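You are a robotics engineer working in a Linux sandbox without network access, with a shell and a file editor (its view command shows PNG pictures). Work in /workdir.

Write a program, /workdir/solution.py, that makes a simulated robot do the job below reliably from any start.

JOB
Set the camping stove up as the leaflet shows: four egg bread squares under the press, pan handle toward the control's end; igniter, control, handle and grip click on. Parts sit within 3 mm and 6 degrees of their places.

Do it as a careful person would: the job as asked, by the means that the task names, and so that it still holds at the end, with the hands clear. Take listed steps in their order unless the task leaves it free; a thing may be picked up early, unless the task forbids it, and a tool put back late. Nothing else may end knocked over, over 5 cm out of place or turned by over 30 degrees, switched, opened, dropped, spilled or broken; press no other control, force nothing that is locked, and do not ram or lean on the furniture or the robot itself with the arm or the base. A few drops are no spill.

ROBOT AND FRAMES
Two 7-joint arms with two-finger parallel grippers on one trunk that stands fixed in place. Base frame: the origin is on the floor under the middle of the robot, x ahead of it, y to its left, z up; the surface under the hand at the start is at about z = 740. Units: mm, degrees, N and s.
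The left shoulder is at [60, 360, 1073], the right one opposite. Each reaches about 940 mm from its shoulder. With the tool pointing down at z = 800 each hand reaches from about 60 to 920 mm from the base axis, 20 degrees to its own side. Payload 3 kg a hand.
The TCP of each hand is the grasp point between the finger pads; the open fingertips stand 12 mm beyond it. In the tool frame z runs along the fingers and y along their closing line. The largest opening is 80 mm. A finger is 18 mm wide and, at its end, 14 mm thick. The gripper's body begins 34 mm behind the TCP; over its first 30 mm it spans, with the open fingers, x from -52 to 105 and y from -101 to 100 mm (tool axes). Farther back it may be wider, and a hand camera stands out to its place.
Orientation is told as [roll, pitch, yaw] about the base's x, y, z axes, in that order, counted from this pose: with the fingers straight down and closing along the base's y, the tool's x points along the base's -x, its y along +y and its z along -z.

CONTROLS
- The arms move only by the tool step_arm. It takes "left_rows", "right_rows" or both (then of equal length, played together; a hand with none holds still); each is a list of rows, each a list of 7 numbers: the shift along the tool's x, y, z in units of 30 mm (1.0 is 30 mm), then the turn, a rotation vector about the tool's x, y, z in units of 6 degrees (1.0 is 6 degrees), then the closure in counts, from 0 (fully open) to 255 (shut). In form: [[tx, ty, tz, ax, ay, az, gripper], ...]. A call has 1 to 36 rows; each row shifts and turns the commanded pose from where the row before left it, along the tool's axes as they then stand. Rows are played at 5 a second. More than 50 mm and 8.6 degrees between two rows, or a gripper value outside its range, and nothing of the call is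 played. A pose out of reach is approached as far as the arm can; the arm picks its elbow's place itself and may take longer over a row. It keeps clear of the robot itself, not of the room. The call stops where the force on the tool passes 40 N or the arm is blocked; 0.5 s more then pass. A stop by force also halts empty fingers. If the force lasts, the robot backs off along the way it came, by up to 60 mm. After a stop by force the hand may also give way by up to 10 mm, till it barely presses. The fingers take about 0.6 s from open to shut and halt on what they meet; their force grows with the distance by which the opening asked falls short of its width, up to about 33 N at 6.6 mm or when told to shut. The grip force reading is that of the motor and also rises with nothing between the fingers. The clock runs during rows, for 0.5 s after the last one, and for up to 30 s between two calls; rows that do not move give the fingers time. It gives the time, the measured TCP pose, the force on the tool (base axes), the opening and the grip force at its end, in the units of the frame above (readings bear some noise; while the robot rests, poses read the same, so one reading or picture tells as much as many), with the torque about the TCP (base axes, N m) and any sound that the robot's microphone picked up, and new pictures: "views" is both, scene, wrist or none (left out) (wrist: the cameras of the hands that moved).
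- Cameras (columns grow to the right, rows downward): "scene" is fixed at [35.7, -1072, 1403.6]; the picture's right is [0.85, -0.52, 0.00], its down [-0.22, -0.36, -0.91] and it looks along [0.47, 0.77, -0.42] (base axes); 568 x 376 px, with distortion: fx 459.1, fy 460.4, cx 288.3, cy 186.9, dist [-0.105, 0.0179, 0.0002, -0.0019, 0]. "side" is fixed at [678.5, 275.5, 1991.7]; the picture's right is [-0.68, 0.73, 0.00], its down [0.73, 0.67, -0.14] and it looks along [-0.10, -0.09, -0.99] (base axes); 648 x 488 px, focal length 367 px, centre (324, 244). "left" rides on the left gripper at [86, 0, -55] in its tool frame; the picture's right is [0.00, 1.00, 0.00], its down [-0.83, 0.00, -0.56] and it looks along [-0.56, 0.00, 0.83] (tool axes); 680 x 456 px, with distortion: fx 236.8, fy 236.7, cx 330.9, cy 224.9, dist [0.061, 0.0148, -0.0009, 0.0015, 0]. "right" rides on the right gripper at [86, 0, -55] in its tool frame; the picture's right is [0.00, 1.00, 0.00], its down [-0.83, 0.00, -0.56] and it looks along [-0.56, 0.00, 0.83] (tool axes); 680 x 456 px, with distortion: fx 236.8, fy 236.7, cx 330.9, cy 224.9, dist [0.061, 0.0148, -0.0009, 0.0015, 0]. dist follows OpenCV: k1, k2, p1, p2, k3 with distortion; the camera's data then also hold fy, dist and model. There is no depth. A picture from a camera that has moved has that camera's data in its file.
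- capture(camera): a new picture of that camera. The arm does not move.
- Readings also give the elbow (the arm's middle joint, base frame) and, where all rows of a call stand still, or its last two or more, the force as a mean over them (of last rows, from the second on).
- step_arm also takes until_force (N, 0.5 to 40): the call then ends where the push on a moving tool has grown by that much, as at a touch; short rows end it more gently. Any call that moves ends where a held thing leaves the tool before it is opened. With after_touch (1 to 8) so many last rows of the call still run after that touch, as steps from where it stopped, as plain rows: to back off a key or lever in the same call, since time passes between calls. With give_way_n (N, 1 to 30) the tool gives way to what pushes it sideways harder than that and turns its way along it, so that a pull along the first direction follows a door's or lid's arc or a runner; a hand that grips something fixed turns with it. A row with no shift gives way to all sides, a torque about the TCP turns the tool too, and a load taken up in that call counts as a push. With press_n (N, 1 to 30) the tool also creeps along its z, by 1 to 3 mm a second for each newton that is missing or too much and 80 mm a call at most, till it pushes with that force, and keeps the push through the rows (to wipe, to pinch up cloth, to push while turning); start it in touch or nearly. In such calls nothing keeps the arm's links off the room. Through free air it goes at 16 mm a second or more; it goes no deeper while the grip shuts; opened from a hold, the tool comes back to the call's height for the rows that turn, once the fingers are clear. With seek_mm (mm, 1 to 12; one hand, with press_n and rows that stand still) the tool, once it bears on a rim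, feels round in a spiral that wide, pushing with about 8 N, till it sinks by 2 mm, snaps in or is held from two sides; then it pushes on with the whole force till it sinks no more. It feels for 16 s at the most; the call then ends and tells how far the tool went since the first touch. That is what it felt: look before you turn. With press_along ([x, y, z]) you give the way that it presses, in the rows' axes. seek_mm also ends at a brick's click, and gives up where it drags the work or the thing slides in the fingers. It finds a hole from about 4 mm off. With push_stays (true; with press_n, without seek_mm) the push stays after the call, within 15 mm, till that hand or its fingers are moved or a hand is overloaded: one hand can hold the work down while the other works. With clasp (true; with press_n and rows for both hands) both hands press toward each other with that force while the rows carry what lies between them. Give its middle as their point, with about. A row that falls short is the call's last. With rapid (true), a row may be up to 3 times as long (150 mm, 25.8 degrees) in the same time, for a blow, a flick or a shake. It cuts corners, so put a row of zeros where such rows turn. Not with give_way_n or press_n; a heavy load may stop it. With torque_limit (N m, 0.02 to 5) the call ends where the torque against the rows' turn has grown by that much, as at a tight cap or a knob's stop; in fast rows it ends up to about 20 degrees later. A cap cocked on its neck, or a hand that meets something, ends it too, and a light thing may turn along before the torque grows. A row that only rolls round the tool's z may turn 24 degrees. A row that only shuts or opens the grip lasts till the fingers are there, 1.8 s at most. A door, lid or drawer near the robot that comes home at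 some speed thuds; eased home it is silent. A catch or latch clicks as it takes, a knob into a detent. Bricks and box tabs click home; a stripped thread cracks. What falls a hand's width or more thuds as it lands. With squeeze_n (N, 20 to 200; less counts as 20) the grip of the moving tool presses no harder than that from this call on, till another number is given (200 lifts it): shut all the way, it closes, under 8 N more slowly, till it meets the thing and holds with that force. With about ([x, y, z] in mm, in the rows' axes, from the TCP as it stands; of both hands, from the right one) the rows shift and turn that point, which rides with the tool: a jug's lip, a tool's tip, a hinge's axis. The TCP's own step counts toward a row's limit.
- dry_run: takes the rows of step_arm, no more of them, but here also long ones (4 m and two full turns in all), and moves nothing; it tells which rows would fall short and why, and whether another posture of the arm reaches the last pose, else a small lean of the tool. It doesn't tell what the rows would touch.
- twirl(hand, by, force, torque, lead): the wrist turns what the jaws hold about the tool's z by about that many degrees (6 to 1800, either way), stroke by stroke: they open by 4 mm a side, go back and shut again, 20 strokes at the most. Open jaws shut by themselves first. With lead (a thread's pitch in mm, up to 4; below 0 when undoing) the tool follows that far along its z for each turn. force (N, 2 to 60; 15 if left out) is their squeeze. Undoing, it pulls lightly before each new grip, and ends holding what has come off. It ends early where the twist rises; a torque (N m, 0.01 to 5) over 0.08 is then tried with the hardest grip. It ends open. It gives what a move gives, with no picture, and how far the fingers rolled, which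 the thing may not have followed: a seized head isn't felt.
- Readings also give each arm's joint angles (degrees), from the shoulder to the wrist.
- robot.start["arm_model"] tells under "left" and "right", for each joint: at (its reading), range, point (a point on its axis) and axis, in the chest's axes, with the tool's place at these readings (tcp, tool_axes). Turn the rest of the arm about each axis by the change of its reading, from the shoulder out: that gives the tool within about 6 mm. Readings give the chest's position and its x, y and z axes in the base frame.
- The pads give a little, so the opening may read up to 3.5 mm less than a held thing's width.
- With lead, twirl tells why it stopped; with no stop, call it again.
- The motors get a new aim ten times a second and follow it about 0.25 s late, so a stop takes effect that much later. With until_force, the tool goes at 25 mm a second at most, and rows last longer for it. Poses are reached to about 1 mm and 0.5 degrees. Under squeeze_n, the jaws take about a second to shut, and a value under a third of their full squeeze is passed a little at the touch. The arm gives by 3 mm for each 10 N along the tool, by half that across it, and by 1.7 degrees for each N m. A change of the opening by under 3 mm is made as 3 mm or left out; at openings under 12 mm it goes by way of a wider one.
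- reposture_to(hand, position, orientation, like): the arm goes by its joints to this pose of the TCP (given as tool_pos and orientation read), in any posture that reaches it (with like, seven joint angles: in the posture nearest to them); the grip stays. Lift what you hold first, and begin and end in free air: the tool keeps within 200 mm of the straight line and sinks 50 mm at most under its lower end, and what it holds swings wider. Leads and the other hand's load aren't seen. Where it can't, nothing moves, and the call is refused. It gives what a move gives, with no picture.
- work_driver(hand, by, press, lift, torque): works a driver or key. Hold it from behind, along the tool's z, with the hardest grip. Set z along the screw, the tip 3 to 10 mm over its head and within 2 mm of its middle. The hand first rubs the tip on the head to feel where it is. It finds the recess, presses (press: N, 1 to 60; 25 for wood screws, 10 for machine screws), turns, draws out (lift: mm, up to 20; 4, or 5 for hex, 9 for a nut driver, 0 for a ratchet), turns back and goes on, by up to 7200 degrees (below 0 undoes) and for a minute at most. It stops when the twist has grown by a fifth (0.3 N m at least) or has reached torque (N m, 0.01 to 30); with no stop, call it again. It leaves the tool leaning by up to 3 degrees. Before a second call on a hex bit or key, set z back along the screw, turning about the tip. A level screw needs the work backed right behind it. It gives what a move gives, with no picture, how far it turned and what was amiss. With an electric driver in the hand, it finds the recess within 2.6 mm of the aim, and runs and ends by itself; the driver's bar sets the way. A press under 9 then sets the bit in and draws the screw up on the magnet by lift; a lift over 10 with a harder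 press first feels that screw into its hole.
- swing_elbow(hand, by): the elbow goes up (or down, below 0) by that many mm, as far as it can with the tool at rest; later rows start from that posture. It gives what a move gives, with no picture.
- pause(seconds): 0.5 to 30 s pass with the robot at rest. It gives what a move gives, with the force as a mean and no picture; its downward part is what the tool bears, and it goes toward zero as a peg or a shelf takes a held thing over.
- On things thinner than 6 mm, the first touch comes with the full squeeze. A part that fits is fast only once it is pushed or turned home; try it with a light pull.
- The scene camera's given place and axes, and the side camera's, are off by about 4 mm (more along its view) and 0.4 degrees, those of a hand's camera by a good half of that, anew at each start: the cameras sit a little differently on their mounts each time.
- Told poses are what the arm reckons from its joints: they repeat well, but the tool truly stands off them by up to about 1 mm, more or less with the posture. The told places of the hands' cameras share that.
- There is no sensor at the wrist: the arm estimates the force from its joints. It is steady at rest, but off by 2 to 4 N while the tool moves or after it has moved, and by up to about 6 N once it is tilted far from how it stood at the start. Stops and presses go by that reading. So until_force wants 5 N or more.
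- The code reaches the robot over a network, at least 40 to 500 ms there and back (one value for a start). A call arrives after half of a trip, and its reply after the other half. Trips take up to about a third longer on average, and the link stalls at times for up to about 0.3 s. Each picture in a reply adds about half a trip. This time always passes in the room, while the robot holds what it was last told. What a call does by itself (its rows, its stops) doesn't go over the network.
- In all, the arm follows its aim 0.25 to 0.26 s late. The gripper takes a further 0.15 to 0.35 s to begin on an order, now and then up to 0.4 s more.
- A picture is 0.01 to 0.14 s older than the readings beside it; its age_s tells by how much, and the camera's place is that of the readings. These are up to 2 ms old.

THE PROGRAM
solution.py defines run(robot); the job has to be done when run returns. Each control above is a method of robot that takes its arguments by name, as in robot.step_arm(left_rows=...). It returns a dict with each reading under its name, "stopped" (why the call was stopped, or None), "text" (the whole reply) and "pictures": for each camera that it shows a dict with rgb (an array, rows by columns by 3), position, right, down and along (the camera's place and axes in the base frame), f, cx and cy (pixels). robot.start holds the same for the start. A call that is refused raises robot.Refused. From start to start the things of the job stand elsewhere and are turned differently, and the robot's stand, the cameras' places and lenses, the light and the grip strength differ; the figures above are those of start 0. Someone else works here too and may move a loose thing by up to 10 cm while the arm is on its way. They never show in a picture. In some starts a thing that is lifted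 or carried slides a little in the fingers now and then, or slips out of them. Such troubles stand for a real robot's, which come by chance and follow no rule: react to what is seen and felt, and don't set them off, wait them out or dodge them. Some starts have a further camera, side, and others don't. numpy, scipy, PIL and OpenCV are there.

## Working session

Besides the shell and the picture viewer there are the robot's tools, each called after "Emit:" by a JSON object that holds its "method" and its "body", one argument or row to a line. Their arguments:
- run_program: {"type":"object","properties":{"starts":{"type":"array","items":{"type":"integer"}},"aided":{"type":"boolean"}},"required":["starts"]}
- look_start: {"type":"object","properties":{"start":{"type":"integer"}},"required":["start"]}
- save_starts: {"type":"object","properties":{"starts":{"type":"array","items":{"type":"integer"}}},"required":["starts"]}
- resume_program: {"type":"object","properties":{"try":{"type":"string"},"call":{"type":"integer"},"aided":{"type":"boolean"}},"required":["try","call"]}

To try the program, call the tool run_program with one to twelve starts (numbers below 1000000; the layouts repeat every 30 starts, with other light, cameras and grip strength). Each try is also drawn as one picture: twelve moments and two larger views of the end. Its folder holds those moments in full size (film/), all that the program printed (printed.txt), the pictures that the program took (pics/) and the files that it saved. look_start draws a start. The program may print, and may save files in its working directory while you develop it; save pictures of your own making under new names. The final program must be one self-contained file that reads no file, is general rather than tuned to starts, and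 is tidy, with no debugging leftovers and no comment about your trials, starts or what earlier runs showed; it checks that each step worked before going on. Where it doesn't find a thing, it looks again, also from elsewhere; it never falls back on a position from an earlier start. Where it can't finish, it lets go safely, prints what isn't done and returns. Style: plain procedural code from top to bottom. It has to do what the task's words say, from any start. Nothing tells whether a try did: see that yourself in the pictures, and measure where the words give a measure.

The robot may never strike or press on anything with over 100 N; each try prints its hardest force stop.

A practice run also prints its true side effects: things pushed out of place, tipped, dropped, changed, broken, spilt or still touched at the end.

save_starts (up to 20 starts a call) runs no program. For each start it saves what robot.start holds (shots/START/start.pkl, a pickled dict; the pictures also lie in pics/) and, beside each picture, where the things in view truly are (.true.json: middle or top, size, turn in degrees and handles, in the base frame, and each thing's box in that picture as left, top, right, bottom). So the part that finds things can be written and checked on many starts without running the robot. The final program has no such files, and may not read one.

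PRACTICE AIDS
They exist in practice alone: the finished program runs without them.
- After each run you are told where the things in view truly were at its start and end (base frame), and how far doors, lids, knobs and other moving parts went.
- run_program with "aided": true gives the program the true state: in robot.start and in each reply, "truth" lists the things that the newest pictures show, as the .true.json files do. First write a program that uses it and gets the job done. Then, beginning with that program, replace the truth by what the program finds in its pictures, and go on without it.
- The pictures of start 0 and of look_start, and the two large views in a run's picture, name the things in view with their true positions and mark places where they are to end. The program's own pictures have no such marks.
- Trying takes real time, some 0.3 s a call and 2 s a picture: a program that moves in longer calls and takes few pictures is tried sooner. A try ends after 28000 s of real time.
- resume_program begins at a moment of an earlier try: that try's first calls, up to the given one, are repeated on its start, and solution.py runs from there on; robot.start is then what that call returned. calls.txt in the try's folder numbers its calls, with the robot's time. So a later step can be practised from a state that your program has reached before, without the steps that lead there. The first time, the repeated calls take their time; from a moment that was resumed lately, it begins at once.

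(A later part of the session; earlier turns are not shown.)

```bash
cd /workdir; cat src/a_shapes.py src/b_look.py
```

```text
"""Sets up the camping stove as its leaflet shows.

The hand cameras find the parts by colour and measure them by their edges. Each grip
and each path is checked against a height map of the table before the arm moves, and
each part is measured again once it is in its place. Units: mm, degrees, N.
"""
import itertools

import cv2
import numpy as np
from scipy.spatial.transform import Rotation

SIDE = {'left': 1, 'right': -1}
DOWN = np.diag([-1.0, 1.0, -1.0])
UP = np.array([0.0, 0.0, 1.0])
LENS = np.array([86.0, 0.0, -55.0])
TABLE = 740.0

# All that the program has learnt about the robot and the room.
W = {}


# ---------------------------------------------------------------- poses

def vec(*values):
    return np.array(values, float)


def unit(v):
    return v / (np.linalg.norm(v, axis=-1, keepdims=True) + 1e-9)


def turn(rotvec):
    return Rotation.from_rotvec(np.radians(np.asarray(rotvec, float))).as_matrix()


def spin(angle):
    return turn([0, 0, angle])


def wrap(angle, period=360.0):
    return (angle + period / 2) % period - period / 2


def pose(p=(0, 0, 0), R=np.eye(3)):
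    T = np.eye(4)
    T[:3, :3], T[:3, 3] = R, p
    return T


def flat(x, y, z, yaw=0.0):
    return pose((x, y, z), spin(yaw))


def moved(T, shift):
    return pose(T[:3, 3] + shift, T[:3, :3])


def carry(T, points):
    return points @ T[:3, :3].T + T[:3, 3]


def inverse(T):
    return pose(-T[:3, :3].T @ T[:3, 3], T[:3, :3].T)


def heading(v):
    return np.degrees(np.arctan2(v[1], v[0]))


def tilt(T):
    return np.degrees(np.arccos(np.clip(T[2, 2], -1, 1)))


def apart(A, B):
    return np.linalg.norm(A[:2, 3] - B[:2, 3])


def attitude(yaw=0.0, pitch=0.0, roll=0.0):
    """Tool axes. The camera looks toward yaw, and a positive pitch lifts it."""
    return spin(yaw) @ turn([roll, pitch, 0]) @ DOWN


# ---------------------------------------------------------------- shapes of the parts

def block(a, b, r, z0, z1, x=0.0, y=0.0, yaw=0.0, wall=np.inf, flare=0.0, bead=0.0, tone=None, edges='t'):
    """A prism with half sizes a and b and corner radius r, narrower by flare at its foot.

    edges names the outlines that show well: top, bottom, inner top, inner underside and sides.
    bead is the radius to which the top edges are rounded; they then show only against what lies behind.
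    """
    return dict(a=a, b=b, r=r, z0=z0, z1=z1, at=flat(x, y, 0, yaw), wall=wall, flare=flare, bead=bead,
                tone=tone, edges=edges)


def disc(r, z0, z1, **more):
    return block(r, r, r, z0, z1, **more)


def radial(r0, r1, width, z0, z1, yaw, **more):
    x, y, _ = spin(yaw) @ vec((r0 + r1) / 2, 0, 0)
    return block((r1 - r0) / 2, width / 2, 0.5, z0, z1, x, y, yaw, **more)


DIAGONALS = (45, 135, 225, 315)
SHAPES = {
    'stove': [block(118, 88, 1, 54, 57.8, tone='grey'), block(120, 90, 5, 0, 54, edges=''),
              disc(49, 57.8, 62.3, x=-30), disc(8, 62, 75, x=-30, tone='brass', edges='ts'),
              disc(3.3, 58, 69.5, x=88, y=-55, edges='ts'), disc(3, 62, 74, x=-30, y=-40, edges=''),
              block(5, 8, 1, 20, 34, x=60, y=97, edges='')],
    'pan': [block(80, 80, 17, 0, 26.6, wall=2.4, flare=4, bead=1.2, edges='ti'),
            block(75, 75, 10, 0, 3.6, tone='dark', edges=''),
            block(16.5, 11, 0.5, 19.5, 23, x=96.5, tone='grey'), disc(3.3, 23, 33, x=100, edges='')],
    'bowl': [disc(80, 0, 15, wall=3, flare=2.4), disc(77, 0, 2.8, wall=24.6, tone='grey', edges='i')],
    'press': [block(66, 66, 10, 0, 5.3, tone='grey'), disc(11.3, 5.3, 21, edges='ts'), disc(3.3, 21, 34, edges='')],
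    'stand': [disc(73.6, 0, 5.4, wall=6.8, tone='dark', edges='tbiu')]
    + [radial(35, 73, 4.7, 36, 47, a, tone='dark', edges='tb') for a in DIAGONALS]
    + [radial(65, 73, 4.7, 6, 36, a, edges='') for a in DIAGONALS],
    'bread': [block(24.1, 24.1, 6, 0, 17.4, tone='yellow')],
    'grip': [disc(17, 21, 25, tone='red'), disc(14, 0, 21, flare=3, edges='b')],
    'ring': [disc(28, 0, 11.2, wall=10.7, tone='brass', edges='tis')],
    'cover': [disc(28, 4.3, 13.2, tone='dark', edges='tbs'), disc(16, 0, 4.3, edges='')],
    'base': [disc(27, 0, 18.2, wall=18.7, tone='grey', edges='ts'), disc(16.4, 18.2, 23.2, wall=8.2, edges='ti')],
    'control': [disc(16.4, 0, 19.5, flare=-0.5, tone='dark', edges='tbs')],
    'handle': [disc(12, 0, 15.2, tone='grey'), block(51.5, 11, 3, 1, 13.8, x=63.5, tone='brown')],
    'igniter': [disc(7, 0, 22, wall=3.7, tone='grey', edges='bus'), disc(5.5, 22, 24, flare=-1.5),
                disc(0.8, 24, 30, edges='s')],
}

# After how many degrees a part looks the same again; 0 for a round one.
PERIOD = dict(stove=360, pan=360, bowl=0, press=90, stand=90, bread=90, grip=0, ring=0, cover=0,
              base=0, control=0, handle=360, igniter=0)


def kind(name):
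    return name.split()[0]


def beyond(s, q):
    """How far points in a prism's own axes lie outside its top outline."""
    dx, dy = np.abs(q[..., 0]) - s['a'] + s['r'], np.abs(q[..., 1]) - s['b'] + s['r']
    return np.hypot(np.maximum(dx, 0), np.maximum(dy, 0)) + np.minimum(np.maximum(dx, dy), 0) - s['r']


def inside(name, points, skin=0.0):
    """Which points in the part's frame lie within skin of its material."""
    hit = np.zeros(points.shape[:-1], bool)
    for s in SHAPES[kind(name)]:
        q = carry(inverse(s['at']), points)
        d = beyond(s, q) + s['flare'] * (s['z1'] - q[..., 2]) / (s['z1'] - s['z0'])
        top = s['z1'] - s['bead'] + skin
        hit |= (d < skin) & (d > -s['wall'] - skin) & (q[..., 2] > s['z0'] - skin) & (q[..., 2] < top)
    return hit


def loop(s, z, inset, step):
    """Points and tangents round a prism, inset from its top outline."""
    r = max(s['r'] - inset, 0.1)
    a, b = s['a'] - s['r'], s['b'] - s['r']
    points, tangents = [], []
    for k, (u, v) in enumerate([(a, b), (b, a)] * 2):
        length = 2 * v + np.pi * r / 2
        n = max(round(length / step), 1)
        t = (np.arange(n) + 0.5) * length / n
        angle = np.maximum(t - 2 * v, 0) / r
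        R = s['at'][:3, :3] @ spin(90 * k)
        points.append(np.c_[u + r * np.cos(angle), np.minimum(t - v, v) + r * np.sin(angle), 0 * t + z] @ R.T)
        tangents.append(np.c_[-np.sin(angle), np.cos(angle), 0 * t] @ R.T)
    return np.vstack(points) + s['at'][:3, 3], np.vstack(tangents)


def radius(name):
    return max(np.linalg.norm(s['at'][:2, 3]) + np.hypot(s['a'] - s['r'], s['b'] - s['r']) + s['r']
               for s in SHAPES[kind(name)])


def height(name):
    return max(s['z1'] for s in SHAPES[kind(name)])


def outline(name, eye):
    """Points and tangents on the part's edges, in its frame, as seen from eye."""
    step = 1.5 + radius(name) / 22
    lines = []
    for s in SHAPES[kind(name)]:
        for edge, z, inset, bead in (('t', s['z1'], 0, s['bead']), ('b', s['z0'], s['flare'], 0),
                                     ('i', s['z1'], s['wall'], -s['bead']), ('u', s['z0'], s['wall'], 0)):
            if edge in s['edges']:
                points, tangents = loop(s, z - abs(bead), inset + bead, step)
                across = unit(np.cross(tangents, eye - points))
                sharp = np.sign(bead) * across[:, 2] > -0.2
                lines.append(((points + bead * across)[sharp], tangents[sharp]))
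        towards = eye - s['at'][:3, 3]
        if 's' in s['edges'] and np.hypot(*towards[:2]) > 1.5 * s['r']:
            z = np.arange(s['z0'] + 1.5, s['z1'] - 1, min(step, 2.5))
            for side in (-1, 1):
                angle = heading(towards) + side * np.degrees(np.arccos(s['r'] / np.hypot(*towards[:2])))
                slant = UP + spin(angle) @ vec(s['flare'] / (s['z1'] - s['z0']), 0, 0)
                top = s['at'][:3, 3] + spin(angle) @ vec(s['r'], 0, s['z1'])
                lines.append((top + (z - s['z1'])[:, None] * slant, np.tile(slant, (len(z), 1))))
    return np.vstack([p for p, _ in lines]), np.vstack([t for _, t in lines])


def hull(name, step=4.0):
    """Points all over the part's outside, in its frame."""
    points = []
    for s in SHAPES[kind(name)]:
        for f in np.linspace(0, 1, int((s['z1'] - s['z0']) / step) + 2):
            points.append(loop(s, s['z1'] + f * (s['z0'] - s['z1']), f * s['flare'], step)[0])
    return np.vstack(points)


# ---------------------------------------------------------------- pictures

# Edges of a finger as the hand camera sees them: tool x, y outward from the pad's face, z.
FINGER_EDGES = np.array([
    [(8.97, 14.17, 9.17), (8.28, -0.23, 9.25)], [(9.06, 9.16, 8.58), (8.87, 9.4, -6.26)],
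    [(8.8, 7.68, -6.75), (-8.41, 7.86, -6.34)], [(-8.41, 7.86, -6.34), (-8.75, 0.5, -5.66)],
    [(8.97, 14.17, 9.17), (8.77, 14.42, -6.59)], [(8.78, 16.07, -6.8), (10.45, 25.13, -22.98)],
    [(10.45, 25.13, -22.98), (10.18, 25.36, -29.11)], [(-8.41, 7.86, -6.34), (-10.35, 16.22, -20.71)],
    [(10.07, 11.74, -23.18), (10.61, 11.29, -31.45)], [(10.22, 16.51, -23.2), (10.07, 11.74, -23.18)]])
FINGER_SHIFT = vec(0.3, 0.0, 0.0)

# The boxes that hold a finger: x, y outward from the pad's face, z.
FINGER_BOXES = [((-9, 9), (0, 14.4), (-7, 12)), ((-10.5, 10.5), (7, 20), (-15, -7)),
                ((-10.5, 10.5), (11, 26), (-34, -15))]


def project(view, points):
    """Pixels of points; those behind the lens or far to its side land outside the picture."""
    q = (points - view['at'][:3, 3]) @ view['at'][:3, :3]
    depth = np.maximum(q[..., 2], 1e-3)
    x, y = np.clip(q[..., 0] / depth, -3, 3), np.clip(q[..., 1] / depth, -3, 3)
    k1, k2, p1, p2 = view['dist'][:4]
    r2 = x * x + y * y
    k = 1 + r2 * (k1 + k2 * r2)
    return np.stack([view['f'] * (x * k + 2 * p1 * x * y + p2 * (r2 + 2 * x * x)) + view['cx'],
                     view['fy'] * (y * k + p1 * (r2 + 2 * y * y) + 2 * p2 * x * y) + view['cy']], -1)


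def sample(image, pixels, smooth=cv2.INTER_LINEAR):
    shape = pixels.shape[:-1]
    grid = np.ascontiguousarray(pixels, np.float32).reshape(-1, shape[-1], 2)
    return cv2.remap(image, grid, None, smooth).reshape(shape + image.shape[2:])


def finger_corners(gap, side):
    return [np.array([(x, side * (gap / 2 + y), z) for x, y, z in itertools.product(*box)])
            for box in FINGER_BOXES]


def make_view(picture, hand, at_tool, gap):
    """A hand camera's picture with its true place and a mask of what the fingers leave free."""
    view = {key: picture[key] for key in ('f', 'fy', 'cx', 'cy', 'dist')}
    view.update(at=at_tool @ W['lens'][hand], tool=at_tool, hand=hand, rgb=picture['rgb'], slopes={})
    view['soft'] = cv2.GaussianBlur(picture['rgb'].astype(np.float32), (0, 0), 0.6) + 25
    view['frame'] = np.zeros(picture['rgb'].shape[:2], np.float32)
    view['frame'][4:-20, 4:-4] = 1
    view['free'] = view['frame'].copy()
    for side in (-1, 1):
        for corners in finger_corners(gap, side):
            rim = cv2.convexHull(project(view, carry(at_tool, corners)).round().astype(np.int32))
            cv2.fillConvexPoly(view['free'], rim, 0)
    view['free'] = cv2.erode(view['free'], np.ones((7, 7)))
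    return view


def slopes(view, blur):
    """The products of the colour gradients, from which an edge of any direction can be read."""
    if blur not in view['slopes']:
        soft = np.log(cv2.GaussianBlur(view['soft'], (0, 0), blur))
        gx, gy = (cv2.Sobel(soft, -1, *order) * (blur + 0.5) / 8 for order in ((1, 0), (0, 1)))
        view['slopes'][blur] = np.dstack([(gx * gx).sum(2), (gx * gy).sum(2), (gy * gy).sum(2)])
    return view['slopes'][blur]


def hidden(points, eye, things):
    """Which points the things, given as (name, pose), hide from eye."""
    hit = np.zeros(len(points), bool)
    for name, T in things:
        starts, rays = carry(inverse(T), points), unit((eye - points) @ T[:3, :3])
        layers = np.unique([(s['z0'] + 0.4, s['z1'] - 0.4) for s in SHAPES[kind(name)]])
        lengths = np.c_[np.tile(np.geomspace(1.2, 110, 26), (len(points), 1)),
                        np.clip((layers - starts[:, 2:]) / (rays[:, 2:] + 1e-9), 1.2, 200)]
        local = starts[:, None] + lengths[..., None] * rays[:, None]
        near = (np.abs(local[..., :2]).max(-1) < radius(name)) & (local[..., 2] < height(name))
        solid = np.zeros(near.shape, bool)
        solid[near] = inside(name, local[near], -0.25)
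        hit |= solid.any(1)
    return hit


def in_sight(view, points):
    pixels = project(view, points)[None]
    ahead_of_fingers = carry(inverse(view['tool']), points)[:, 0] > 11
    return np.where(ahead_of_fingers, sample(view['frame'], pixels)[0], sample(view['free'], pixels)[0]) > 0.9


def visible_edges(name, T, view, others=()):
    eye = view['at'][:3, 3]
    points, tangents = outline(name, carry(inverse(T), eye))
    points, tangents = carry(T, points), tangents @ T[:3, :3].T
    shown = in_sight(view, points)
    shown[shown] = ~hidden(points[shown], eye, [(name, T), *others])
    return points[shown], tangents[shown]


# ---------------------------------------------------------------- fitting a shape to edges

def nudges(steps, pivot):
    """Rigid motions from rows of shifts and turns in the pivot's axes."""
    D = np.tile(np.eye(4), (len(steps), 1, 1))
    D[:, :3, :3], D[:, :3, 3] = turn(steps[:, 3:]), steps[:, :3]
    return pivot @ D @ inverse(pivot)


def trace(view, edges, D):
    """Pixels and unit normals of the edge points under each of the motions D."""
    points, tangents = edges
    R = D[:, :3, :3].transpose(0, 2, 1)
    placed = points @ R + D[:, None, :3, 3]
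    pixels = project(view, placed)
    along = project(view, placed + 0.3 * tangents @ R) - pixels
    along /= np.linalg.norm(along, axis=-1, keepdims=True) + 1e-9
    return pixels, along[..., ::-1] * [-1, 1]


def edge_strength(view, edges, D, blur):
    """For each motion and point, from 0 to 1, how well the picture has an edge of that direction."""
    pixels, n = trace(view, edges, D)
    xx, xy, yy = np.moveaxis(sample(slopes(view, blur), pixels), -1, 0)
    across = np.maximum(xx * n[..., 0] ** 2 + 2 * xy * n[..., 0] * n[..., 1] + yy * n[..., 1] ** 2, 0)
    across, along = np.sqrt(across), np.sqrt(np.maximum(xx + yy - across, 0))
    return np.maximum(across - 2 * along, 0) / (across + 0.06)


def nearest_edges(view, pixels, normals, reach):
    """How far along its normal the strongest edge near each pixel lies, and whether there is one."""
    steps = np.arange(-reach - 1, reach + 1.01, 0.5)
    profile = sample(view['soft'], pixels[:, None] + steps[:, None] * normals[:, None], cv2.INTER_CUBIC)
    slope = np.linalg.norm(profile[:, 2:] - profile[:, :-2], axis=2)
    best = 1 + np.argmax(slope[:, 1:-1], 1)
    a, b, c = (slope[np.arange(len(best)), best + k] for k in (-1, 0, 1))
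    fraction = np.clip(0.5 * (a - c) / np.minimum(a - 2 * b + c, -1e-6), -1, 1)
    return steps[best + 1] + 0.5 * fraction, (b >= a) & (b >= c) & (b > 0.03 * profile.mean((1, 2)))


def search_edges(pairs, pivot, span, tries):
    """The motion within span that lays the edges best on the pictures, found from coarse to fine."""
    rng = np.random.default_rng(0)
    pairs = [(view, (p[::len(p) // 50 + 1], t[::len(p) // 50 + 1])) for view, (p, t) in pairs]
    scales = [view['f'] / np.linalg.norm(p.mean(0) - view['at'][:3, 3]) for view, (p, _) in pairs]
    lever = np.radians(max(np.linalg.norm(p - pivot[:3, 3], axis=1).max() for _, (p, _) in pairs))
    extent = span * np.repeat([1, lever], 3)
    pitch = max((np.prod(np.maximum(2 * extent, 1)[span > 0]) / tries) ** (1 / np.count_nonzero(span)), 0.5)
    steps = rng.uniform(-1, 1, (tries, 6)) * span
    steps[0] = 0
    for _ in range(4):
        score = 0
        for (view, edges), scale in zip(pairs, scales):
            blur = float(np.clip(2 ** np.round(np.log2(0.5 * pitch * scale)), 1, 4))
            score = score + edge_strength(view, edges, nudges(steps, pivot), blur).sum(1)
        leaders = steps[np.argsort(-score)[:12]]
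        spread = np.minimum(span / 2, 0.6 * pitch / np.repeat([1, lever], 3))
        steps = np.vstack([leaders, np.repeat(leaders, 20, 0) + rng.normal(size=(240, 6)) * spread])
        steps = np.clip(steps, -span, span)
        pitch *= 0.55
    return leaders[0]


def polish_edges(pairs, pivot, span, step):
    """Least squares from step on, to a fraction of a pixel. A step of span weighs as much as one pixel's miss."""
    free = np.flatnonzero(span)
    step = step.copy()
    for reach in (2.5, 2, 1.5, 1.5, 1.5):
        D = nudges(np.vstack([step, step + 1e-3 * np.eye(6)[free]]), pivot)
        H, g = np.diag(1 / span[free] ** 2), -step[free] / span[free] ** 2
        for view, edges in pairs:
            pixels, normals = trace(view, edges, D)
            miss, found = nearest_edges(view, pixels[0], normals[0], reach)
            J = ((pixels[1:] - pixels[0]) * normals[0]).sum(-1) / 1e-3
            weight = found / (1 + (miss / (0.4 * reach)) ** 2)
            H, g = H + (J * weight) @ J.T, g + (J * weight) @ miss
        step[free] += np.linalg.solve(H, g)
    return step


def fit(name, T, views, span, pivot=None, others=(), tries=500):
    """The pose near T that fits the views best, and the share of its edges that they confirm.

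    span limits the shifts and turns along the axes of pivot, by default the room's at the part.
    """
    pivot = pose(T[:3, 3]) if pivot is None else pivot
    span = np.array(span, float)
    D = np.eye(4)[None]
    for coarse in (True, False):
        edges = [visible_edges(name, D[0] @ T, view, others) for view in views]
        pairs = [(view, (carry(inverse(D[0]), points), tangents @ D[0, :3, :3]))
                 for view, (points, tangents) in zip(views, edges) if len(points) >= 12]
        if not pairs:
            return T, 0.0
        step = search_edges(pairs, pivot, span, tries) if coarse else polish_edges(pairs, pivot, span / 4, step)
        D = nudges(step[None], pivot)
    return D[0] @ T, float(np.concatenate([edge_strength(view, edges, D, 1.0)[0] for view, edges in pairs]).mean())


def calibrate(hand, picture, at_tool, gap):
    """Finds how the hand camera really sits on its mount, from where it sees the fingers."""
    W['lens'][hand] = inverse(at_tool) @ pose(picture['position'],
                                              np.c_[picture['right'], picture['down'], picture['along']])
    view = make_view(picture, hand, at_tool, gap)
    ends = np.vstack([(FINGER_EDGES + FINGER_SHIFT + [0, gap / 2, 0]) * [1, side, 1] for side in (-1, 1)])
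    along = ends[:, 1] - ends[:, 0]
    points = ends[:, :1] + np.linspace(0.15, 0.85, 8)[:, None] * along[:, None]
    tangents = np.repeat(along / np.linalg.norm(along, axis=1, keepdims=True), 8, 0)
    pairs = [(view, (carry(at_tool, points.reshape(-1, 3)), tangents @ at_tool[:3, :3].T))]
    step = search_edges(pairs, view['at'], vec(6, 6, 12, 0, 0, 0), 8000)
    step = polish_edges(pairs, view['at'], vec(6, 6, 12, 0.4, 0.4, 0.4), step)
    W['lens'][hand] = W['lens'][hand] @ inverse(nudges(step[None], np.eye(4))[0])
```

```bash
cd /workdir; cat src/c_find.py src/d_arm.py
```

```text
# ---------------------------------------------------------------- finding the parts on the table

CELL = 2.5
MAP_X, MAP_Y = np.arange(150, 1150, CELL), np.arange(-800, 800, CELL)
MAP = np.stack(np.broadcast_arrays(MAP_X[:, None], MAP_Y, 0.0), -1).astype(np.float32)
COUNT = dict.fromkeys(SHAPES, 1) | dict(bread=4)
LYING = pose((-12, 0, 7), turn([0, 90, 0]))
LEAFLET_LEAN = 0.65


def cell_of(points):
    i = np.clip((points[..., 0] - MAP_X[0]) / CELL + 0.5, 0, len(MAP_X) - 1).astype(int)
    j = np.clip((points[..., 1] - MAP_Y[0]) / CELL + 0.5, 0, len(MAP_Y) - 1).astype(int)
    return i, j


def brush(size):
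    n = 2 * round(size / CELL) + 1
    return cv2.getStructuringElement(cv2.MORPH_ELLIPSE, (n, n))


def ramp(value, start, end):
    return np.clip((value - start) / (end - start), 0, 1)


def add_tones(view):
    """Grades each pixel from 0 to 1 for each tone, with the bare table's colour as the reference."""
    log = np.log(cv2.GaussianBlur(view['rgb'].astype(np.float32), (0, 0), 1.0) + 6)
    colour = np.dstack([log[..., 0] - log[..., 1], log[..., 1] - log[..., 2], log.mean(2)])
    table = (MAP[::6, ::6] + TABLE * UP).reshape(-1, 3)
    table = table[in_sight(view, table) & (np.linalg.norm(table - view['at'][:3, 3], axis=1) < 520)]
    seen = sample(colour, project(view, table)[None])[0]
    warm = seen[(seen[:, 0] > 0.13) & (seen[:, 0] < 0.5)]
    red, yellow, light = np.moveaxis(colour - np.median(warm if len(warm) > 20 else seen, 0), -1, 0)
    not_green = ramp(red, -0.5, -0.38)
    view['tones'] = dict(
        grey=ramp(red, -0.1, -0.18) * ramp(yellow, 0.05, -0.08) * ramp(light, -0.6, -0.1) * not_green,
        dark=ramp(red, -0.03, -0.14) * ramp(yellow, 0.2, 0) * ramp(light, 0.25, -0.25) * not_green,
        yellow=ramp(red, -0.04, -0.11) * ramp(yellow, 0.05, 0.2) * not_green,
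        brass=ramp(yellow, 0.3, 0.5) * ramp(red, -0.14, -0.07) * ramp(red, 0.35, 0.2),
        red=ramp(red, 0.35, 0.6),
        brown=ramp(red - 0.3 * yellow, 0.05, 0.12) * ramp(red, 0.5, 0.3),
        wood=ramp(abs(red - 0.3 * yellow), 0.12, 0.08) * ramp(abs(yellow), 0.42, 0.32) * ramp(red, -0.17, -0.12))
    view['planes'] = {}


def plane(view, z):
    """The pixel of each map cell at height z, and how much this view counts there."""
    z = round(z / 4) * 4
    if z not in view['planes']:
        points = MAP[::2, ::2] + z * UP
        pixels = cv2.resize(project(view, points).astype(np.float32), MAP.shape[1::-1])
        reach = np.linalg.norm(MAP + z * UP - view['at'][:3, 3], axis=-1)
        view['planes'][z] = pixels, (sample(view['free'], pixels) * (300 / reach) ** 6).astype(np.float32)
    return view['planes'][z]


def tone_map(views, tone, z):
    total, weights = 0, 0.002
    for view in views:
        pixels, weight = plane(view, z)
        total, weights = total + sample(view['tones'][tone], pixels) * weight, weights + weight
    return total / weights


def relief(name, T):
    """The part's top surface as a height map over the table."""
    top = np.zeros(MAP.shape[:2], np.float32)
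    for s in SHAPES[kind(name)]:
        if tilt(T) > 10:
            rim = carry(T, np.vstack([loop(s, z, 0, 3)[0] for z in (s['z0'], s['z1'])]))
            patch = cv2.fillConvexPoly(0 * top, cv2.convexHull(np.int32(np.transpose(cell_of(rim)[::-1]))), 1)
            top = np.maximum(top, patch * rim[:, 2].max())
            continue
        (i0, i1), (j0, j1) = cell_of(T[:3, 3] + radius(name) * vec(-1.1, 1.1)[:, None])
        d = beyond(s, carry(inverse(T @ s['at']), MAP[i0:i1, j0:j1] + T[2, 3] * UP))
        top[i0:i1, j0:j1] = np.maximum(top[i0:i1, j0:j1], ((d < 0.5) & (d > -s['wall'] - 0.5)) * (T[2, 3] + s['z1']))
    return top


def tone_kernels(name, yaw):
    """For each tone and height of the part, a kernel: that tone on the part, and not round it."""
    n = int((radius(name) + 12) / CELL)
    grid = np.stack(np.broadcast_arrays(np.arange(-n, n + 1)[:, None], np.arange(-n, n + 1), 0), -1) * CELL
    shape = [block(12, 7, 1, 0, 8, tone='grey')] if name == 'igniter' else SHAPES[name]
    areas, near = {}, np.full(grid.shape[:2], np.inf)
    for s in shape:
        d = beyond(s, carry(inverse(flat(0, 0, 0, yaw) @ s['at']), grid))
        d = np.maximum(d, -s['wall'] - d)
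        near = np.minimum(near, d)
        if s['tone']:
            areas[s['tone'], s['z1']] = areas.get((s['tone'], s['z1']), False) | (d < 0)
    around = (near > 4) & (near < 12)
    share = {key: area.sum() ** 0.25 for key, area in areas.items()}
    return {key: (area / area.sum() - around / around.sum()) * share[key] / sum(share.values())
            for key, area in areas.items()}


def candidates(name, views, allowed, floor, number):
    """The places where the part's tones fit best, as (score, pose)."""
    period = 180 if name == 'igniter' else PERIOD[name]
    yaws = np.arange(0, max(period, 1), 6 if radius(name) > 60 else 15)
    maps, best, best_yaw = {}, np.zeros(allowed.shape, np.float32), np.zeros(allowed.shape)
    for yaw in yaws:
        score = 0
        for (tone, z), kernel in tone_kernels(name, yaw).items():
            if (tone, z) not in maps:
                maps[tone, z] = tone_map(views, tone, floor + z)
            score = score + cv2.filter2D(maps[tone, z], -1, kernel.astype(np.float32))
        best_yaw[score > best] = yaw
        best = np.maximum(best, score)
    best *= allowed
    found = []
    for _ in range(number):
        i, j = np.unravel_index(np.argmax(best), best.shape)
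        if best[i, j] < 0.1:
            break
        found.append((best[i, j], flat(MAP_X[i], MAP_Y[j], floor, best_yaw[i, j])))
        cv2.circle(best, (int(j), int(i)), round(max(0.4 * radius(name), 14) / CELL), 0, -1)
    return found


def best_views(views, T, number=4):
    place = T[None, :3, 3] + 10 * UP
    worth = [(0.3 + in_sight(view, place)[0]) * (sample(view['frame'], project(view, place)[None])[0, 0] + 0.1)
             / np.linalg.norm(place - view['at'][:3, 3]) for view in views]
    return [views[k] for k in np.argsort(worth)[::-1][:number]]


def locate(name, views, allowed, others, number=1, floor=TABLE):
    """Up to number poses of a part in the views, the most convincing first."""
    results = []
    for score, T in candidates(name, views, allowed, floor, number + 3):
        if name == 'igniter':
            guesses = [T @ flat(0, 0, 0, yaw) @ LYING for yaw in (0, 180)] + [T]
        else:
            guesses = [T @ flat(0, 0, 0, yaw) for yaw in ((0, 180) if name == 'stove' else (0,))]
        fits = []
        for guess in guesses:
            turns = 20 if tilt(guess) > 45 else 9 if PERIOD[name] else 0
            fits.append(fit(name, guess, best_views(views, T), (6, 6, 0, 0, 0, turns), others=others, tries=250))
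        T, support = max(fits, key=lambda f: f[1])
        results.append((score * support, support, T))
    results.sort(key=lambda r: -r[0])
    chosen = []
    for merit, support, T in results:
        if merit > 0.07 and support > 0.22 and all(apart(T, other) > radius(name) for other in chosen):
            chosen.append(T)
    return chosen[:number]


def silhouettes(view, things):
    mask = np.zeros(view['free'].shape, np.float32)
    for name, T in things:
        pixels = project(view, carry(T, hull(name, 8)))
        if np.abs(pixels).max() < 3000:
            cv2.fillConvexPoly(mask, cv2.convexHull(pixels.round().astype(np.int32)), 1)
    return cv2.dilate(mask, np.ones((7, 7)))


def bare_table(views):
    """Where any view shows the table's wood."""
    bare = np.zeros(MAP.shape[:2], np.uint8)
    for view in views:
        pixels, weight = plane(view, TABLE)
        wood = np.uint8((sample(view['tones']['wood'], pixels) > 0.5) & (weight > 0.004))
        bare |= cv2.morphologyEx(wood, cv2.MORPH_OPEN, brush(3))
    return bare


def map_walls(views):
    """The heights of the walls and of the leaflets, which lean back from the edge of the bare table."""
    bare = cv2.morphologyEx(bare_table(views), cv2.MORPH_OPEN, brush(10))
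    _, labels, stats, _ = cv2.connectedComponentsWithStats(bare)
    bare = (labels > 0) & (stats[labels, cv2.CC_STAT_AREA] * CELL ** 2 > 6000)
    rear, left = MAP_X[bare.sum(1) > 12].max(), MAP_Y[bare.sum(0) > 40].max()
    far = np.where(bare, MAP_X[:, None], 0).max(0)
    screened = (far < rear - 120) & (MAP_Y < left - 250)
    foot = np.median(far[screened & (np.abs(MAP_Y) < 200)]) if screened[np.abs(MAP_Y) < 200].any() else rear
    screened = np.uint8((far < foot + 30) & (MAP_Y < left - 250))[None]
    screened = cv2.morphologyEx(screened, cv2.MORPH_OPEN, np.ones((1, 50), np.uint8))[0]
    room = TABLE + np.clip((MAP[..., 0] - foot) / LEAFLET_LEAN, 0, 285) * screened
    room[(MAP[..., 0] > rear) | (MAP[..., 1] > left)] = 3000
    return room.astype(np.float32)


def map_clutter(views, walls, things):
    """The heights of things that are no part of the job: whatever no view shows to be empty."""
    shown = np.zeros(MAP.shape[:2])
    for view in views:
        pixels, weight = plane(view, TABLE)
        shown += (weight > 0.01) * (1 - sample(silhouettes(view, things), pixels))
    taken = np.uint8((shown > 0.9) & (bare_table(views) == 0) & (walls <= TABLE) & (MAP[..., 0] > 330))
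    for name, T in things:
        taken &= cv2.dilate(relief(name, T), brush(6)) == 0
    taken = cv2.morphologyEx(taken, cv2.MORPH_OPEN, brush(5)) > 0
    points, top = MAP[taken], np.full(taken.sum(), TABLE + 90.0)
    for z in TABLE + np.arange(85, 0, -5):
        for view in views if len(points) else ():
            pixels = project(view, points + z * UP)[:, None]
            wood = cv2.erode(view['tones']['wood'], np.ones((3, 3))) * view['free']
            top[sample(wood, pixels)[:, 0] > 0.5] = z
    labels = cv2.connectedComponents(np.uint8(taken))[1][taken]
    for label in np.unique(labels):
        top[labels == label] = np.minimum(top[labels == label], np.percentile(top[labels == label], 30) + 20)
    clutter = np.full(MAP.shape[:2], TABLE, np.float32)
    clutter[taken] = top
    return clutter


def open_table(walls, things):
    """The cells where the middle of a further part can lie."""
    top = walls
    for name, T in things:
        top = np.maximum(top, cv2.morphologyEx(relief(name, T), cv2.MORPH_CLOSE, brush(1)))
    return cv2.dilate(top, brush(6)) <= TABLE


# ---------------------------------------------------------------- reach and clearance

UPPER_ARM, FOREARM, ELBOW_KINK, WRIST_OFFSET, TOOL_LENGTH = 326.6, 392.8, np.radians(12.1), 88.0, 206.9
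LEVELS = vec(0, 2.5, 5, 7.5, 12.5, 20, 32.5, 50, 65, 80)

# Balls that hold the hand (tool x, y, z, radius), and the radii of those along the arm.
HAND_BALLS = np.array([(0, y, -64, 40) for y in (-72, -36, 0, 36, 72)]
                      + [(-34, 0, -62, 26), (92, 0, -60, 26), (55, 0, -82, 24), (0, -18, -10, 26), (0, 18, -10, 26)]
                      + [(0, 0, -135, 50), (0, 0, -175, 50), (60, 0, -140, 32)], float)
ARM_RADII = vec(50, 65, 65, 65, 65, 65, 80)


def dot(a, b):
    return (a * b).sum(-1, keepdims=True)


def spread(T, points):
    """The points under each of the poses T."""
    return points @ T[:, :3, :3].transpose(0, 2, 1) + T[:, None, :3, 3]


def posture(hand, T):
    """For tool poses, elbow up: the margin to the arm's limits, the last joint's angle and balls along the arm."""
    shoulder, z = W['shoulder'][hand], T[:, :3, 2]
    hub = T[:, :3, 3] - TOOL_LENGTH * z
    axis = unit(unit((hub - shoulder) * [1, 1, 0]) - 0.6 * UP)
    for _ in range(10):
        outward = unit(axis - dot(axis, z) * z)
        wrist = hub - WRIST_OFFSET * outward
        span = np.linalg.norm(wrist - shoulder, axis=1, keepdims=True)
        level = unit((wrist - shoulder) * [1, 1, 0])
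        bend = np.arccos(np.clip((FOREARM ** 2 + span ** 2 - UPPER_ARM ** 2) / (2 * FOREARM * span), -1, 1))
        slope = np.arcsin((wrist - shoulder)[:, 2:] / span) - bend
        axis = unit(axis + np.cos(slope - ELBOW_KINK) * level + np.sin(slope - ELBOW_KINK) * UP)
    forearm = FOREARM * (np.cos(slope) * level + np.sin(slope) * UP)
    hinge = unit(np.cross(axis, z))
    twist, flex = (np.degrees(np.arccos(np.clip(c, -1, 1))) for c in (dot(hinge, np.cross(UP, level)), dot(axis, z)))
    roll = SIDE[hand] * np.degrees(np.arctan2(-dot(outward, T[:, :3, 1]), -dot(outward, T[:, :3, 0])))
    roll = wrap(roll + 45) - 45
    margin = np.hstack([UPPER_ARM + FOREARM - 2 - span, span - 230, 110 - twist, flex - 16, 160 - flex,
                        158 - abs(roll + 45)]).min(1)
    links = [hub - 20 * z, wrist - 60 * hinge, wrist + 60 * hinge] + [wrist - f * forearm for f in (0.2, 0.45, 0.7, 1)]
    return margin, roll[:, 0], np.stack(links, 1)


def arm_balls(hand, T):
    centres = np.concatenate([spread(T, HAND_BALLS[:, :3]), posture(hand, T)[2]], 1)
    return centres, np.r_[HAND_BALLS[:, 3], ARM_RADII]


def arms_apart(hand, T, other):
    """How far the arm at each of the poses T stays from the other arm, whose tool is at other."""
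    (mine, radii), (others, _) = arm_balls(hand, T), arm_balls(partner(hand), other[None])
    return (np.linalg.norm(mine[:, :, None] - others[0], axis=-1) - radii[:, None] - radii).min((1, 2))


def box_skin(box, step):
    axes = [np.linspace(lo, hi, int(np.ceil((hi - lo) / step)) + 1) for lo, hi in box]
    points = np.array(list(itertools.product(*axes)))
    return points[((points == points.min(0)) | (points == points.max(0))).any(1) & (points[:, 2] > points[:, 2].min())]


def body_points():
    shell = box_skin(((-20, 20), (-102, 102), (-106, -34)), 10)
    shell[:, 0] *= 1 + 0.6 * ramp(shell[:, 2], -34, -75)
    shell = shell[(shell[:, 2] > -62) | (np.abs(shell[:, 1]) > 95) | (shell[:, 2] < -95)]
    wrist = [loop(disc(45, 0, 0), z, 0, 18)[0] for z in (-110, -135, -160, -185)]
    return np.vstack([shell, *wrist, box_skin(((-52, -28), (-13, 13), (-84, -43)), 10),
                      box_skin(((75, 109), (-12, 12), (-80, -48)), 10),
                      box_skin(((28, 75), (-8, 8), (-90, -72)), 18), box_skin(((45, 90), (-25, 25), (-170, -118)), 26)])


def finger_points(narrow, wide):
    """Points on the space that the fingers sweep between two openings."""
    one = np.vstack([box_skin((x, (narrow / 2 + y[0], wide / 2 + y[1]), z), 6 if z[1] > 0 else 11)
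                     for x, y, z in FINGER_BOXES])
    return np.vstack([one, one * [1, -1, 1]])


BODY = body_points()


def obstacles(things, skip=()):
    """The height map of the room and the things, widened by each of LEVELS."""
    top = W['room']
    for name, T in things.items():
        if name not in skip:
            top = np.maximum(top, relief(name, T))
    maps = [top]
    for k in range(1, len(LEVELS)):
        maps.append(cv2.dilate(top, brush(LEVELS[k])) if LEVELS[k] < 25
                    else cv2.dilate(maps[-1], brush(LEVELS[k] - LEVELS[k - 1])))
    return np.dstack(maps)


def clearance(heights, points, depth=7, upward=1):
    """How far points stay from the obstacles; upward scales what a gap above a surface counts."""
    above = upward * (points[..., 2:].astype(np.float32) - heights[(*cell_of(points), slice(depth))])
    return np.maximum(above, np.float32([-1e9, *LEVELS[:depth - 1]])).min(-1)


def rooms(hand, T, heights, fingers):
    """For each tool pose: the margins of the joints, the arm's links, the hand's body and the fingers."""
    result = np.full((len(T), 4), -1.0)
    result[:, 0], _, links = posture(hand, T)
    result[:, 1] = (clearance(heights, links, len(LEVELS)) - ARM_RADII).min(1)
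    for part in np.array_split(np.flatnonzero((result[:, :2] >= 0).all(1)), len(T) // 200 + 1):
        result[part, 2] = clearance(heights, spread(T[part], BODY)).min(1)
        result[part, 3] = clearance(heights, spread(T[part], fingers), 6, 3).min(1)
    return result


# ---------------------------------------------------------------- moving

def partner(hand):
    return 'left' if hand == 'right' else 'right'


def tool(hand):
    angles = W['last'][hand + '_orientation']
    return pose(W['last'][hand + '_tool_pos'], Rotation.from_euler('xyz', angles, degrees=True).as_matrix() @ DOWN)


def opening(hand):
    return W['last'][hand + '_finger_gap']


def state_of(hand, T):
    """A tool pose as position, lean and yaw, with the yaw wound the way that the last joint allows."""
    axis = np.cross(-UP, T[:3, 2])
    lean = unit(axis) * np.degrees(np.arctan2(np.linalg.norm(axis), -T[2, 2]))
    yaw = heading((turn(-lean) @ T[:3, :3] @ DOWN)[:, 0])
    near = SIDE[hand] * posture(hand, T[None])[1][0] + heading(T[:3, 3] - W['shoulder'][hand])
    return np.r_[T[:3, 3], lean[:2], near + wrap(yaw - near)]


def poses_of(states):
    T = np.tile(np.eye(4), (len(states), 1, 1))
    T[:, :3, :3] = turn(np.c_[states[:, 3:5], 0 * states[:, 5]]) @ turn(states[:, 5:] * UP) @ DOWN
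    T[:, :3, 3] = states[:, :3]
    return T


def between(states, pace):
    """Evenly spaced states through the given ones, one for each row."""
    steps = [states[0][None]]
    for a, b in zip(states, states[1:]):
        n = int(np.ceil(max(np.linalg.norm((b - a)[:3]) / pace, np.linalg.norm((b - a)[3:]) / 7.5)))
        steps.append(np.linspace(a, b, n + 1)[1:])
    return np.vstack(steps)


def command(control, **arguments):
    try:
        W['last'] = W['last'] | dict(heard=None) | getattr(W['robot'], control)(**arguments)
    except W['robot'].Refused as refusal:
        raise RuntimeError(f'{control} was refused: {refusal}')


def send(hand, rows, **options):
    """Plays rows and returns why the arm stopped, if it did."""
    for k in range(0, len(rows), 36):
        batch = [[*map(float, row), W['closure'][hand]] for row in rows[k:k + 36]]
        command('step_arm', **{hand + '_rows': batch}, **options)
        W['clicked'] |= 'snap' in str(W['last'].get('heard'))
        if W['last']['stopped']:
            return W['last']['stopped']
    return None


def follow(hand, states, pace=28, **options):
    states = between([state_of(hand, tool(hand)), *states], pace)
    T = poses_of(states)
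    steps = np.linalg.inv(T[:-1]) @ T[1:]
    if not len(steps):
        return None
    turns = Rotation.from_matrix(steps[:, :3, :3]).as_rotvec(degrees=True)
    stop = send(hand, np.vstack([np.c_[steps[:, :3, 3] / 30, turns / 6], np.zeros(6)]), **options)
    if stop and 'left the tool' in stop:
        # A soft or sliding part sets this stop off too, so the camera has the last word.
        if W['load']:
            check_load(look(hand))
        reached = np.argmin(np.linalg.norm(states - state_of(hand, tool(hand)), axis=1))
        return follow(hand, states[min(reached + 1, len(states) - 1):], 1.1 * pace, **options)
    if stop and 'until_force' not in options:
        raise RuntimeError(f'the {hand} arm was stopped: {stop}')
    return stop


def move(hand, *stops, pace=28, **options):
    """Moves the tool in straight lines through the given poses."""
    return follow(hand, [state_of(hand, T) for T in stops], pace, **options)


def rest(hand, rows=1, **options):
    return send(hand, np.zeros((rows, 6)), **options)


def set_gap(hand, gap):
    W['closure'][hand] = int(round(255 * (1 - min(gap, 80) / 80)))
    rest(hand)


def routes(hand, start, end):
    """Ways from one state to another, the plainest first: up, across and down."""
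    middle = (start + end) / 2
    home = vec(560, 140 * SIDE[hand], 0, 0, 0, 0)
    low, high = sorted((start[2], end[2]))
    for z in np.r_[min(high, max(low, 1010)) + vec(0, 30, 70, 120, 180), low + vec(70, 0)]:
        a, b = (np.r_[s[:2], z, s[3:]] for s in (start, end))
        yield [a, b]
        for pull in (0, 0.5, 1):
            spot = np.r_[middle[:2] + pull * (home - middle)[:2], z, 0, 0]
            yield [a, np.r_[spot, middle[5]], b]
            yield [a, np.r_[spot, start[5]], np.r_[spot, end[5]], b]


def travel(hand, target, load=None):
    """Takes the tool to target along a way that is free for the arm, the hand and the points load."""
    start, end = state_of(hand, tool(hand)), state_of(hand, target)
    heights, fingers = obstacles(W['things']), finger_points(opening(hand), opening(hand))
    best, best_room = None, 0
    for way in routes(hand, start, end):
        T = poses_of(between(way, 15))
        joints, links, body, tips = rooms(hand, T, heights, fingers).T
        gaps = arms_apart(hand, poses_of(between([start, *way, end], 15)), tool(partner(hand)))
        room = min(body.min(), tips.min(), gaps.min() + max(10 - gaps[0], 0),
                   99 if load is None else clearance(heights, spread(T, load)).min())
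        if joints.min() > -2 and links.min() >= 0 and room > best_room:
            best, best_room = way, room
        if best_room >= 20:
            break
    if best_room < 5:
        raise RuntimeError(f'there is no free way for the {hand} hand')
    follow(hand, [*best, end])


def parking(hand):
    return pose((400, 370 * SIDE[hand], 1150), attitude())


def elbow_astray(hand):
    """The arm's free joint drifts as it works, and swings the elbow out from where it is reckoned to be."""
    return np.linalg.norm(W['last'][hand + '_elbow'] - posture(hand, tool(hand)[None])[2][0, -1]) > 30


def park(hand):
    """Takes the hand out of the other one's way, and sets its elbow straight up again."""
    if np.linalg.norm(tool(hand) - parking(hand)) > 20:
        travel(hand, parking(hand))
    if elbow_astray(hand):
        command('reposture_to', hand=hand, position=parking(hand)[:3, 3].tolist(), orientation=[0, 0, 0],
                like=[-2, -39, 0, 143, 0, 75, -2])


def get_ready(hand, gap):
    park(partner(hand))
    if elbow_astray(hand):
        park(hand)
    set_gap(hand, gap)


def look(hand):
    command('capture', camera=hand)
    return make_view(W['last']['pictures'][hand], hand, tool(hand), opening(hand))
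```

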